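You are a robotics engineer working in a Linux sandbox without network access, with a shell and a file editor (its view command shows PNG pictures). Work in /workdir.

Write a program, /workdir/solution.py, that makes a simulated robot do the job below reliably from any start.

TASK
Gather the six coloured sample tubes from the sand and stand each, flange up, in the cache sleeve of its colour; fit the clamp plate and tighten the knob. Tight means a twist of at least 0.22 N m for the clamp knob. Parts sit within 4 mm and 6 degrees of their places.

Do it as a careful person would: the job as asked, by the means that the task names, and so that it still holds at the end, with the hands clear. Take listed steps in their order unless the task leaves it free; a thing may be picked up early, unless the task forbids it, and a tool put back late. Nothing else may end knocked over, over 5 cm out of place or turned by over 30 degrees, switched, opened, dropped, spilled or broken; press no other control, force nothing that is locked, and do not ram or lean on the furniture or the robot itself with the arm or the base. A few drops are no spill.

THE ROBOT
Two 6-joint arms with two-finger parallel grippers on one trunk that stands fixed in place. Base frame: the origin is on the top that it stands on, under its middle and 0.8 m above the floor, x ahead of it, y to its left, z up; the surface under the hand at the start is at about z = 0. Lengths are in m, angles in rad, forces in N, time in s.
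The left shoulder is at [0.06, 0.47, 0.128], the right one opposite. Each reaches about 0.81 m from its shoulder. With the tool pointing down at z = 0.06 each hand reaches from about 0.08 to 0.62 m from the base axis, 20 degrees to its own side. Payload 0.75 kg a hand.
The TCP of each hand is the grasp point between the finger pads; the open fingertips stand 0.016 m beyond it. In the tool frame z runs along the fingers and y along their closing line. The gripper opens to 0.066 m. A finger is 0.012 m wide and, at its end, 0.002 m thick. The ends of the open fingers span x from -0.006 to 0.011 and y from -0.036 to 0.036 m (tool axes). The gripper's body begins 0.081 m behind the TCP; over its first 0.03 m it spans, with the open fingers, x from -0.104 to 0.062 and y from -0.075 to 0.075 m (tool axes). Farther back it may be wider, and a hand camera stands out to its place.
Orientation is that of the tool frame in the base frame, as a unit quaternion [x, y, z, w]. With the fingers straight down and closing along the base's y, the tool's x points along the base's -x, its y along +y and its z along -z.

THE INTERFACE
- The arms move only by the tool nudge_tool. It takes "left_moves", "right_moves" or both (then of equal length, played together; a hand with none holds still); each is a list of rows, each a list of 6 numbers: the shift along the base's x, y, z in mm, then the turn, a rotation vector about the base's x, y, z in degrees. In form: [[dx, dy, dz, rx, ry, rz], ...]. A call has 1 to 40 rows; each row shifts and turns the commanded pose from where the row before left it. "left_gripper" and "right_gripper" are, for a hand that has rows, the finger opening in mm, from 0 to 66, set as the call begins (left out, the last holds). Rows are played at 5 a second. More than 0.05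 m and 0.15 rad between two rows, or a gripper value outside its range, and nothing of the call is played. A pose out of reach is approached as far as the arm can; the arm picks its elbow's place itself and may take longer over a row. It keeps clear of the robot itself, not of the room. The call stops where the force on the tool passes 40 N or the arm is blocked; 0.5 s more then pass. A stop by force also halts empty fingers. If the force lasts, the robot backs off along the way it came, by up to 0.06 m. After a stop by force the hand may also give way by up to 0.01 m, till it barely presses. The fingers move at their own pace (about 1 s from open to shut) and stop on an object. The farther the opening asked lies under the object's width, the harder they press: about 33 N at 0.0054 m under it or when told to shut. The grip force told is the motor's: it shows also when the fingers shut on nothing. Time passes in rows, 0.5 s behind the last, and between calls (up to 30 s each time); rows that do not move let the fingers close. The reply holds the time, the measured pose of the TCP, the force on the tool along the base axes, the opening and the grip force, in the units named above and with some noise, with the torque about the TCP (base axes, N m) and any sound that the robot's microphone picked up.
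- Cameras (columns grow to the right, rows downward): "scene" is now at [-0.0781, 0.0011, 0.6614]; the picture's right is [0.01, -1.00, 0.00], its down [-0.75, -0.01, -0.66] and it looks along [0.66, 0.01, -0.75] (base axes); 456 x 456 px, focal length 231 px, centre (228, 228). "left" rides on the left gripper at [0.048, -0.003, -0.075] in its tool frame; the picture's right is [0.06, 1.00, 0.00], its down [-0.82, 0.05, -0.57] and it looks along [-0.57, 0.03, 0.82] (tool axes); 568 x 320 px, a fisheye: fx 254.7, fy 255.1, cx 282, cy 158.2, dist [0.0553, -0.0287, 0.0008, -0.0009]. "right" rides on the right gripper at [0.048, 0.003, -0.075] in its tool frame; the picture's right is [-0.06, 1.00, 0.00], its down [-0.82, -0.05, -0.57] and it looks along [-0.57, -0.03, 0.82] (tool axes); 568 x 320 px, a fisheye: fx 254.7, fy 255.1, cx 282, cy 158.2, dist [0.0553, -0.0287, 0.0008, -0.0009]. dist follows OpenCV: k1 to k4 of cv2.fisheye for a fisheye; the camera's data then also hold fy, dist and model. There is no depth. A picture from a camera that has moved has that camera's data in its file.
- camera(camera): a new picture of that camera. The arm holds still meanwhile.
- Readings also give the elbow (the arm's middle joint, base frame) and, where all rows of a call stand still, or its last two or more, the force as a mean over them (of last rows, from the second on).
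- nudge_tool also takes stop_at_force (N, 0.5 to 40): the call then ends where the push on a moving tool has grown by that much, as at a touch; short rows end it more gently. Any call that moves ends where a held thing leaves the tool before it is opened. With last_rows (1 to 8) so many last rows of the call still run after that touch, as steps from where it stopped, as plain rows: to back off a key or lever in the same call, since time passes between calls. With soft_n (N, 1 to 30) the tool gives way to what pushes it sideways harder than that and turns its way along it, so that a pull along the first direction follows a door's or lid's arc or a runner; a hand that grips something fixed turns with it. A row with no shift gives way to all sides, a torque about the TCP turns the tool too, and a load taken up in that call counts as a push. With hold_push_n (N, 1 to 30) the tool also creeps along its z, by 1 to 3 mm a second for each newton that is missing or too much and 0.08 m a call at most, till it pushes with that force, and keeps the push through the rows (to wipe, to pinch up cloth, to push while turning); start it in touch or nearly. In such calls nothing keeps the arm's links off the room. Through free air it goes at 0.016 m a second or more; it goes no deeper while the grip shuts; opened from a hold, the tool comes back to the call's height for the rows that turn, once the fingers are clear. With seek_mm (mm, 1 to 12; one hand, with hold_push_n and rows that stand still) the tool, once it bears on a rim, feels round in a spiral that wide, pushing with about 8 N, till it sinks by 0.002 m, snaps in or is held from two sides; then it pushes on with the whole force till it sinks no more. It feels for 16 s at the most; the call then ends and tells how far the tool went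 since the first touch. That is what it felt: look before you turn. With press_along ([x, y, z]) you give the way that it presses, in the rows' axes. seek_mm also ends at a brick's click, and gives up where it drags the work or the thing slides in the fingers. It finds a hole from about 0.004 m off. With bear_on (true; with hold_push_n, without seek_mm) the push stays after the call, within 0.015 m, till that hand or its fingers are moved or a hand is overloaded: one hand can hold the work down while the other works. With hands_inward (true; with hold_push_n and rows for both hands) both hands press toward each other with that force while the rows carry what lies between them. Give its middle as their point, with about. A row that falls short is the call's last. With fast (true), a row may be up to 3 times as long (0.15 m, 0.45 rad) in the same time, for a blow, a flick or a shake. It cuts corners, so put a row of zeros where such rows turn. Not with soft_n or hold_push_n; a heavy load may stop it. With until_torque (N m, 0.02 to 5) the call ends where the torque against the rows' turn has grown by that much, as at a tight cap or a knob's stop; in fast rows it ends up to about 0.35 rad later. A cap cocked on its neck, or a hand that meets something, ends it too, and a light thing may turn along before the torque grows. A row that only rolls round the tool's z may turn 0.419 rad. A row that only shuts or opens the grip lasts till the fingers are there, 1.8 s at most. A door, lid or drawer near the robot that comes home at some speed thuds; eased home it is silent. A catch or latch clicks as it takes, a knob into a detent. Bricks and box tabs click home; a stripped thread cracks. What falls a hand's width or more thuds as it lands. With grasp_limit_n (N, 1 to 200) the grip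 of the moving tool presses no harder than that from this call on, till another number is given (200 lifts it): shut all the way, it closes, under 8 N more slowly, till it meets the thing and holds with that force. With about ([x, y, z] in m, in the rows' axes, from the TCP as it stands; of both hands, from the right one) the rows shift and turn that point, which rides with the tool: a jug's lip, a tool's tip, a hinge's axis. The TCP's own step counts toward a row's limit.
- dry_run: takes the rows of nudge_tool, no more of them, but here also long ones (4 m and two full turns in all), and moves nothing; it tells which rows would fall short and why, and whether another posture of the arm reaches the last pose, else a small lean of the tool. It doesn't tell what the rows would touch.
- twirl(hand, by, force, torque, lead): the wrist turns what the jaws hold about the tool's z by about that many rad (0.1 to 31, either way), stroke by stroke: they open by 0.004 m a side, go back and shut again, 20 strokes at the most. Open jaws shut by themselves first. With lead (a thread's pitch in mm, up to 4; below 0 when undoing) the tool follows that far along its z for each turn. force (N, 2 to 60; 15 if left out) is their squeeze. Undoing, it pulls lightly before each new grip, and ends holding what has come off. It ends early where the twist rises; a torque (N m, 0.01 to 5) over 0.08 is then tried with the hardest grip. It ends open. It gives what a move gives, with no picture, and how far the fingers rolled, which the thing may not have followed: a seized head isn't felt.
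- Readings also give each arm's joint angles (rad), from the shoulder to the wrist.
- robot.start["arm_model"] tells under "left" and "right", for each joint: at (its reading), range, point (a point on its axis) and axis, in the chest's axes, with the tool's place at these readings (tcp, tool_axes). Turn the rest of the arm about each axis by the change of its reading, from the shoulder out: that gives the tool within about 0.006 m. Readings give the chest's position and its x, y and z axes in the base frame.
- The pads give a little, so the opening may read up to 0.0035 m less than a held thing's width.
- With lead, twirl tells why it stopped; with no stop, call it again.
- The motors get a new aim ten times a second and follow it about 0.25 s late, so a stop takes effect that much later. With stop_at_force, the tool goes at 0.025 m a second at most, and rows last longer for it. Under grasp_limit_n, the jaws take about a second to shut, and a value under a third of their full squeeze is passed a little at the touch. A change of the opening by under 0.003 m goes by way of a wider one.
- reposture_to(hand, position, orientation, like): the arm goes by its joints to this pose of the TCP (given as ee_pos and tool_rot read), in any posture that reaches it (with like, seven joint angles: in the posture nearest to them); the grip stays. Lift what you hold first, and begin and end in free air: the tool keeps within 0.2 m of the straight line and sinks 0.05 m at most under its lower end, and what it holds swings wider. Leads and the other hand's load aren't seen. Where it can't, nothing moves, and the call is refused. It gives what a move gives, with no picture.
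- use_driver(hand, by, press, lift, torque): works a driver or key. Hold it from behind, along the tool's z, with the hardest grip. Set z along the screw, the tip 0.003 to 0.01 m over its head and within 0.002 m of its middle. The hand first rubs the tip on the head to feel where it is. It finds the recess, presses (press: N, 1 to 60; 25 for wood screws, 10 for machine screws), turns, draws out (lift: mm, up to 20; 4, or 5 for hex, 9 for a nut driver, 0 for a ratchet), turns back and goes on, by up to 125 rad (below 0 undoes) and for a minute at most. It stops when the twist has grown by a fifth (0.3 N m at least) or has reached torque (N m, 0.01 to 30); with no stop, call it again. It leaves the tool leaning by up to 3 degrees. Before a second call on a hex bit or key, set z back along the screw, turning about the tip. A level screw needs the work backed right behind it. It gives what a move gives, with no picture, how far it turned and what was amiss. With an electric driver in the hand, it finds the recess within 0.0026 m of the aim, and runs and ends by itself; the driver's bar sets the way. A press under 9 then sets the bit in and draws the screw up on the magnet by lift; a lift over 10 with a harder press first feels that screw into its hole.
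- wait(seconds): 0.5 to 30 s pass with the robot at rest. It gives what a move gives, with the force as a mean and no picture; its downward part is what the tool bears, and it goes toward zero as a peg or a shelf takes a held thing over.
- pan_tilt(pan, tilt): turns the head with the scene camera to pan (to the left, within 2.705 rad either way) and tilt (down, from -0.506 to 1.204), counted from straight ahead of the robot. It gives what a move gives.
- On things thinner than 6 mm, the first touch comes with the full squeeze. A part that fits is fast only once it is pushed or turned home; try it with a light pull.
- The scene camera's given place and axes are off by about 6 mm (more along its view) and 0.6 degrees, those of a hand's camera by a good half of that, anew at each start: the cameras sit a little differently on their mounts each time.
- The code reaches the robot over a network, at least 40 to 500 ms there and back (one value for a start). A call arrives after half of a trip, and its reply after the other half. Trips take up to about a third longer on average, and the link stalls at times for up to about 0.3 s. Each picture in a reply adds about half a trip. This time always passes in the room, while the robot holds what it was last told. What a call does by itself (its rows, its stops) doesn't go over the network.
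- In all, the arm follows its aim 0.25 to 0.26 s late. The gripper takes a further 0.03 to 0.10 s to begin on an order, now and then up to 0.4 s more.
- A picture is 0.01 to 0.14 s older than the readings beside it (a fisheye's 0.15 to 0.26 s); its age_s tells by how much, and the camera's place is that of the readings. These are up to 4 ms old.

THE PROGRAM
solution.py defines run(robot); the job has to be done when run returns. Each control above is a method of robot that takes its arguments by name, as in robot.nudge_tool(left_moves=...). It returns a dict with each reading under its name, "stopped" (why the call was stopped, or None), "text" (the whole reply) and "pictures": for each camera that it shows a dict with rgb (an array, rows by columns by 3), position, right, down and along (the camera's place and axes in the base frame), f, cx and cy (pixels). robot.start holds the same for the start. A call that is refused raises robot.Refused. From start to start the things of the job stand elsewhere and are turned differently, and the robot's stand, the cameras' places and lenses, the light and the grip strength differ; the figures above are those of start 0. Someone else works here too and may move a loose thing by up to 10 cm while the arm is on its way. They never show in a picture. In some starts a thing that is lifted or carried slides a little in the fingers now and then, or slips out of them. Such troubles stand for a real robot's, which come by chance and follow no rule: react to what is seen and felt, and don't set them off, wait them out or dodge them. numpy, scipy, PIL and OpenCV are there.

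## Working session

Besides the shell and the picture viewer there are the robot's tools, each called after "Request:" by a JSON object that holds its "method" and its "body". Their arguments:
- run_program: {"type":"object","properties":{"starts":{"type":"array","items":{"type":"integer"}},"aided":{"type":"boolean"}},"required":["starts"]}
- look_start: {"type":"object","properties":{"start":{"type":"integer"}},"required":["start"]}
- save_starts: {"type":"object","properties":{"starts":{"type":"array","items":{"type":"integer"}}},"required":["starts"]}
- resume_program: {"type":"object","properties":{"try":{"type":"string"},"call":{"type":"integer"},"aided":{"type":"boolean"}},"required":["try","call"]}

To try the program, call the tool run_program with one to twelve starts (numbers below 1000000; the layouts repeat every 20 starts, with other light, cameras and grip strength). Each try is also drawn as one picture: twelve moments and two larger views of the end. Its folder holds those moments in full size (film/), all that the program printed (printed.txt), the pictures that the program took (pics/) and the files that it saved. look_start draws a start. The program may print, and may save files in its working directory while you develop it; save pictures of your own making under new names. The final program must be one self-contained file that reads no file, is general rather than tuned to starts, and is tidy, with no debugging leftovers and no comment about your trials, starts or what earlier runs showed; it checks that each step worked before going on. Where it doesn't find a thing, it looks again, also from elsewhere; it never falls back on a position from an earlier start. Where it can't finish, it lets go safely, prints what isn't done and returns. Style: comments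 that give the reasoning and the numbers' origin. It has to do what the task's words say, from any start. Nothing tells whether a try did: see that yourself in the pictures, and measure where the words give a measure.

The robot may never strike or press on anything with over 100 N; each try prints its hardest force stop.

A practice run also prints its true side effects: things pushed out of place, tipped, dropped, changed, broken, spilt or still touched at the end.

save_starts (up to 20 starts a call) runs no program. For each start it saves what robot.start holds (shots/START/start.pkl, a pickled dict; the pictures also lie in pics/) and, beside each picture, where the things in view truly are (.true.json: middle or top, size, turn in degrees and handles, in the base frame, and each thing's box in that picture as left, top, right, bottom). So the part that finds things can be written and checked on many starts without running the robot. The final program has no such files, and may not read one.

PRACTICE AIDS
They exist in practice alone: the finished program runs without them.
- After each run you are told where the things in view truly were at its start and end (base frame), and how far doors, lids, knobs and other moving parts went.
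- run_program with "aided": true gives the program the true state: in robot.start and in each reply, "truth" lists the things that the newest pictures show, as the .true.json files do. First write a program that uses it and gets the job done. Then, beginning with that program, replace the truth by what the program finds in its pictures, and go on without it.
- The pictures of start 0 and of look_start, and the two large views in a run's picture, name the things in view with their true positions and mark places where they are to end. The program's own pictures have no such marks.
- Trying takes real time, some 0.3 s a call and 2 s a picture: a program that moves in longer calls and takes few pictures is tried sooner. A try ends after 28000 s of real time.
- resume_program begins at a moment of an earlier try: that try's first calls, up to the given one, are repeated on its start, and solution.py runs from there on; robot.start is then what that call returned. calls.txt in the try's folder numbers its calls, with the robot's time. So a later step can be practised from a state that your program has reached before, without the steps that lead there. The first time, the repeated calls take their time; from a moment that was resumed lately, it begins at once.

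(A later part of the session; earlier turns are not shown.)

View /workdir/v/b.png

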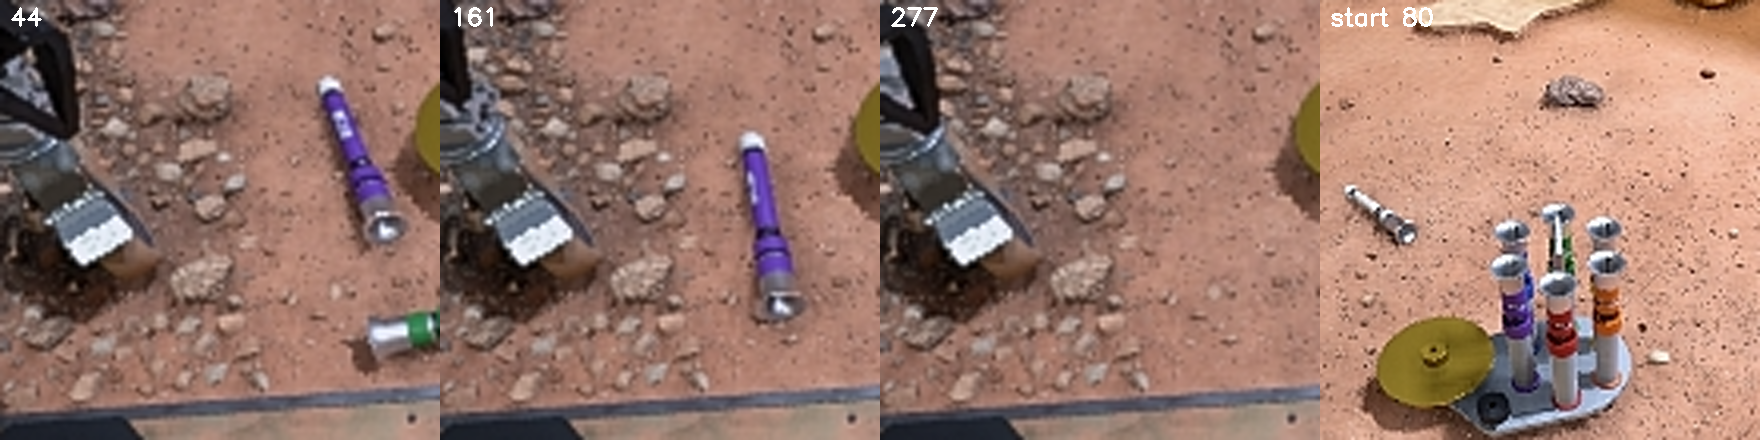

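View /workdir/v/a.png

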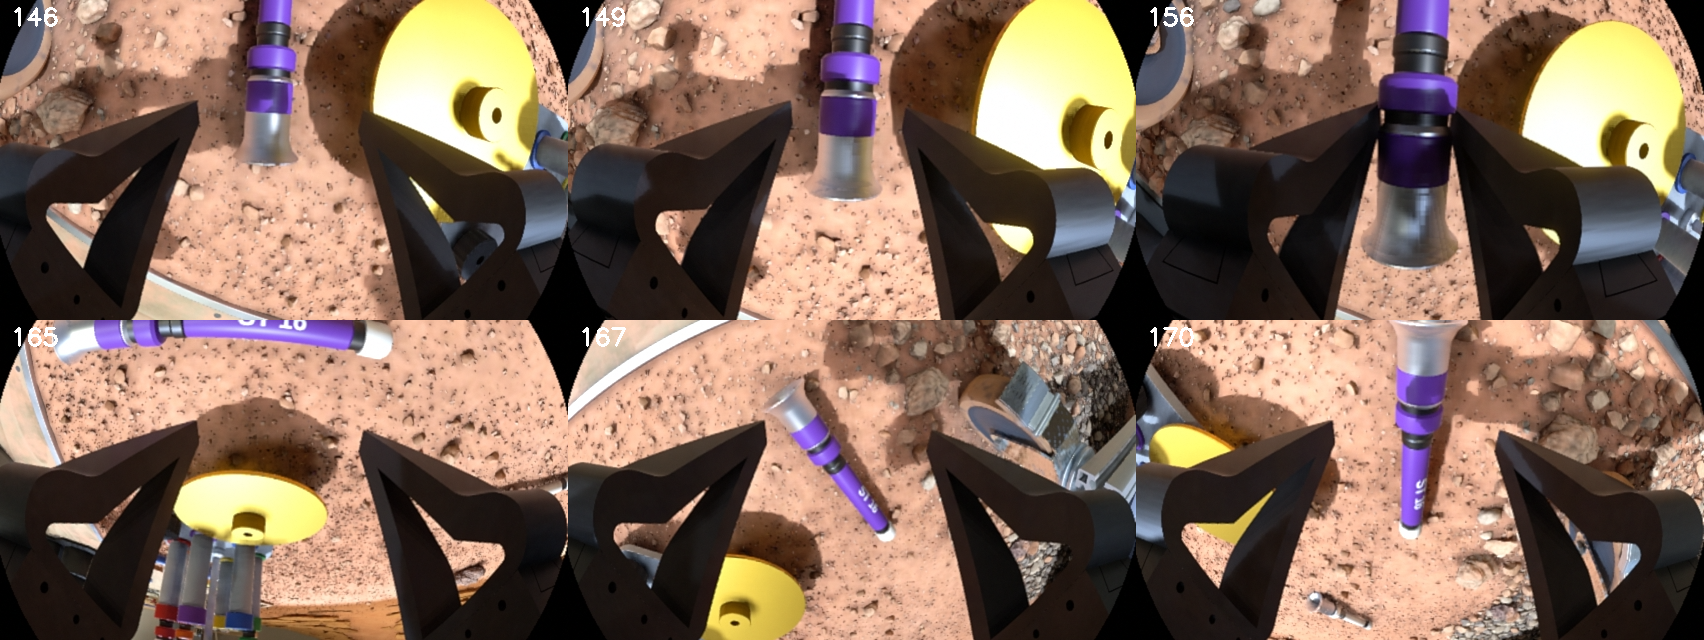

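```bash
cd /workdir && python - <<'E'
import cv2, numpy as np
D='/workdir/runs/031_start87/'
def g(n): return cv2.imread(f'{D}pics/{n:03d}_scene.png').astype(np.float32)
def d(a,b):
    x=np.abs(cv2.GaussianBlur(a,(0,0),0.7)-cv2.GaussianBlur(b,(0,0),0.7)).max(-1)
    return cv2.resize(np.clip(x*5,0,255).astype(np.uint8)[100:300,50:400],None,fx=2.4,fy=2.4,interpolation=cv2.INTER_NEAREST)
ims=[d(g(6),g(44)),d(g(44),g(161)),d(g(161),g(277)),d(g(277),g(340))]
cv2.imwrite('/workdir/v/a.png', np.vstack([np.hstack(ims[:2]),np.hstack(ims[2:])]))
E
md5sum solution.py dev/final_031.py runs/031_start87/solution.py; tail -3 runs/031_start87/printed.txt | cut -c1-200
```

```text
b0c5f6dd52ca621850fe45def65b1ba6  solution.py
b0c5f6dd52ca621850fe45def65b1ba6  dev/final_031.py
b0c5f6dd52ca621850fe45def65b1ba6  runs/031_start87/solution.py
Trouble: the left arm did not get there: stopped in row 13 (left hand): the held thing left the tool; the commanded pose is now the measured one.
Trouble: the knob is not seen in its place.
Done: the tubes stand in their sleeves, the plate is on, the knob took about 0.37 N m.
```

View /workdir/v/a.png

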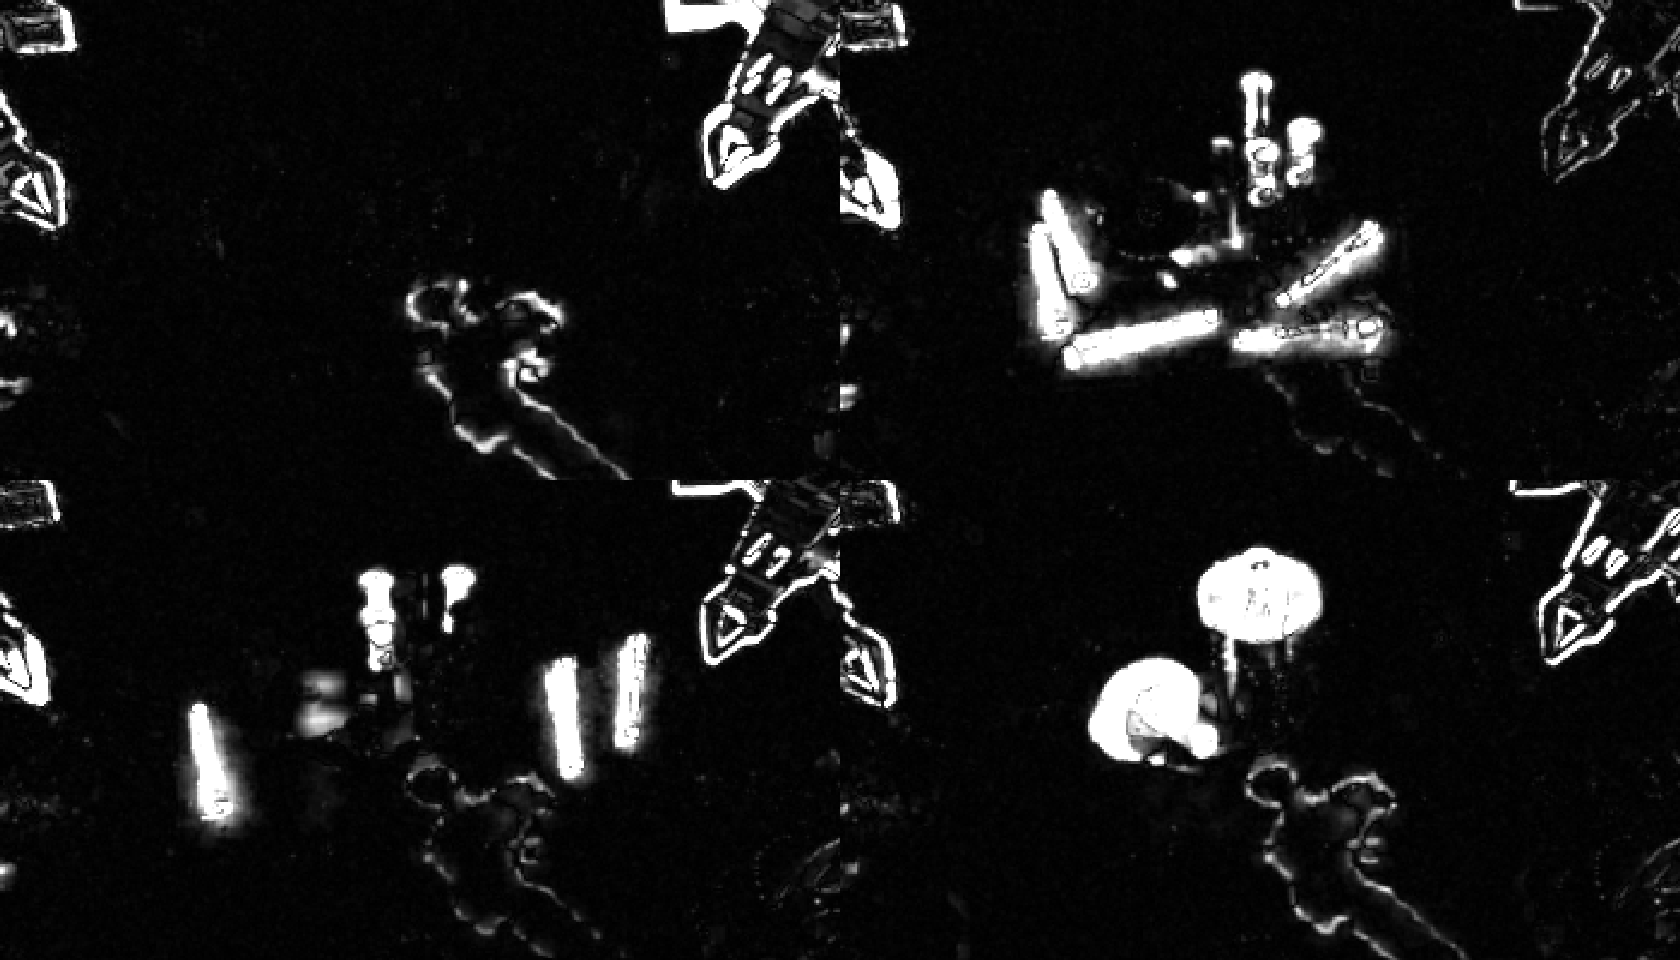

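```bash
cd /workdir && python - <<'E'
import cv2, numpy as np
D='/workdir/runs/031_start87/'
def g(n):
    im=cv2.resize(cv2.imread(f'{D}pics/{n:03d}_scene.png')[170:235,135:215],None,fx=8,fy=8,interpolation=cv2.INTER_CUBIC)
    for x,y in ((157,189.5),(186.7,217.5)): cv2.circle(im,(int((x-135)*8),int((y-170)*8)),36,(0,255,255),1)
    return im
cv2.imwrite('/workdir/v/a.png', np.hstack([g(44),g(161),g(340)]))
E
```

```text
(no output)
```

View /workdir/v/a.png

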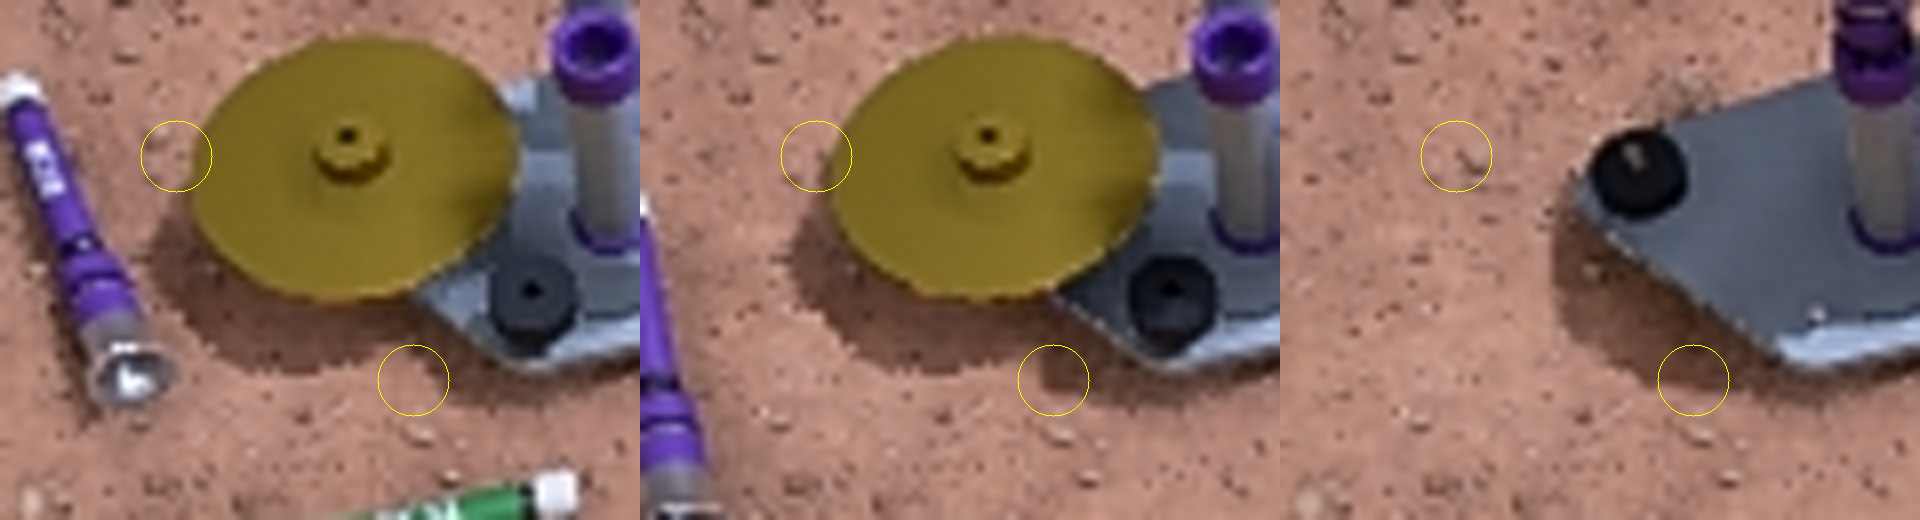

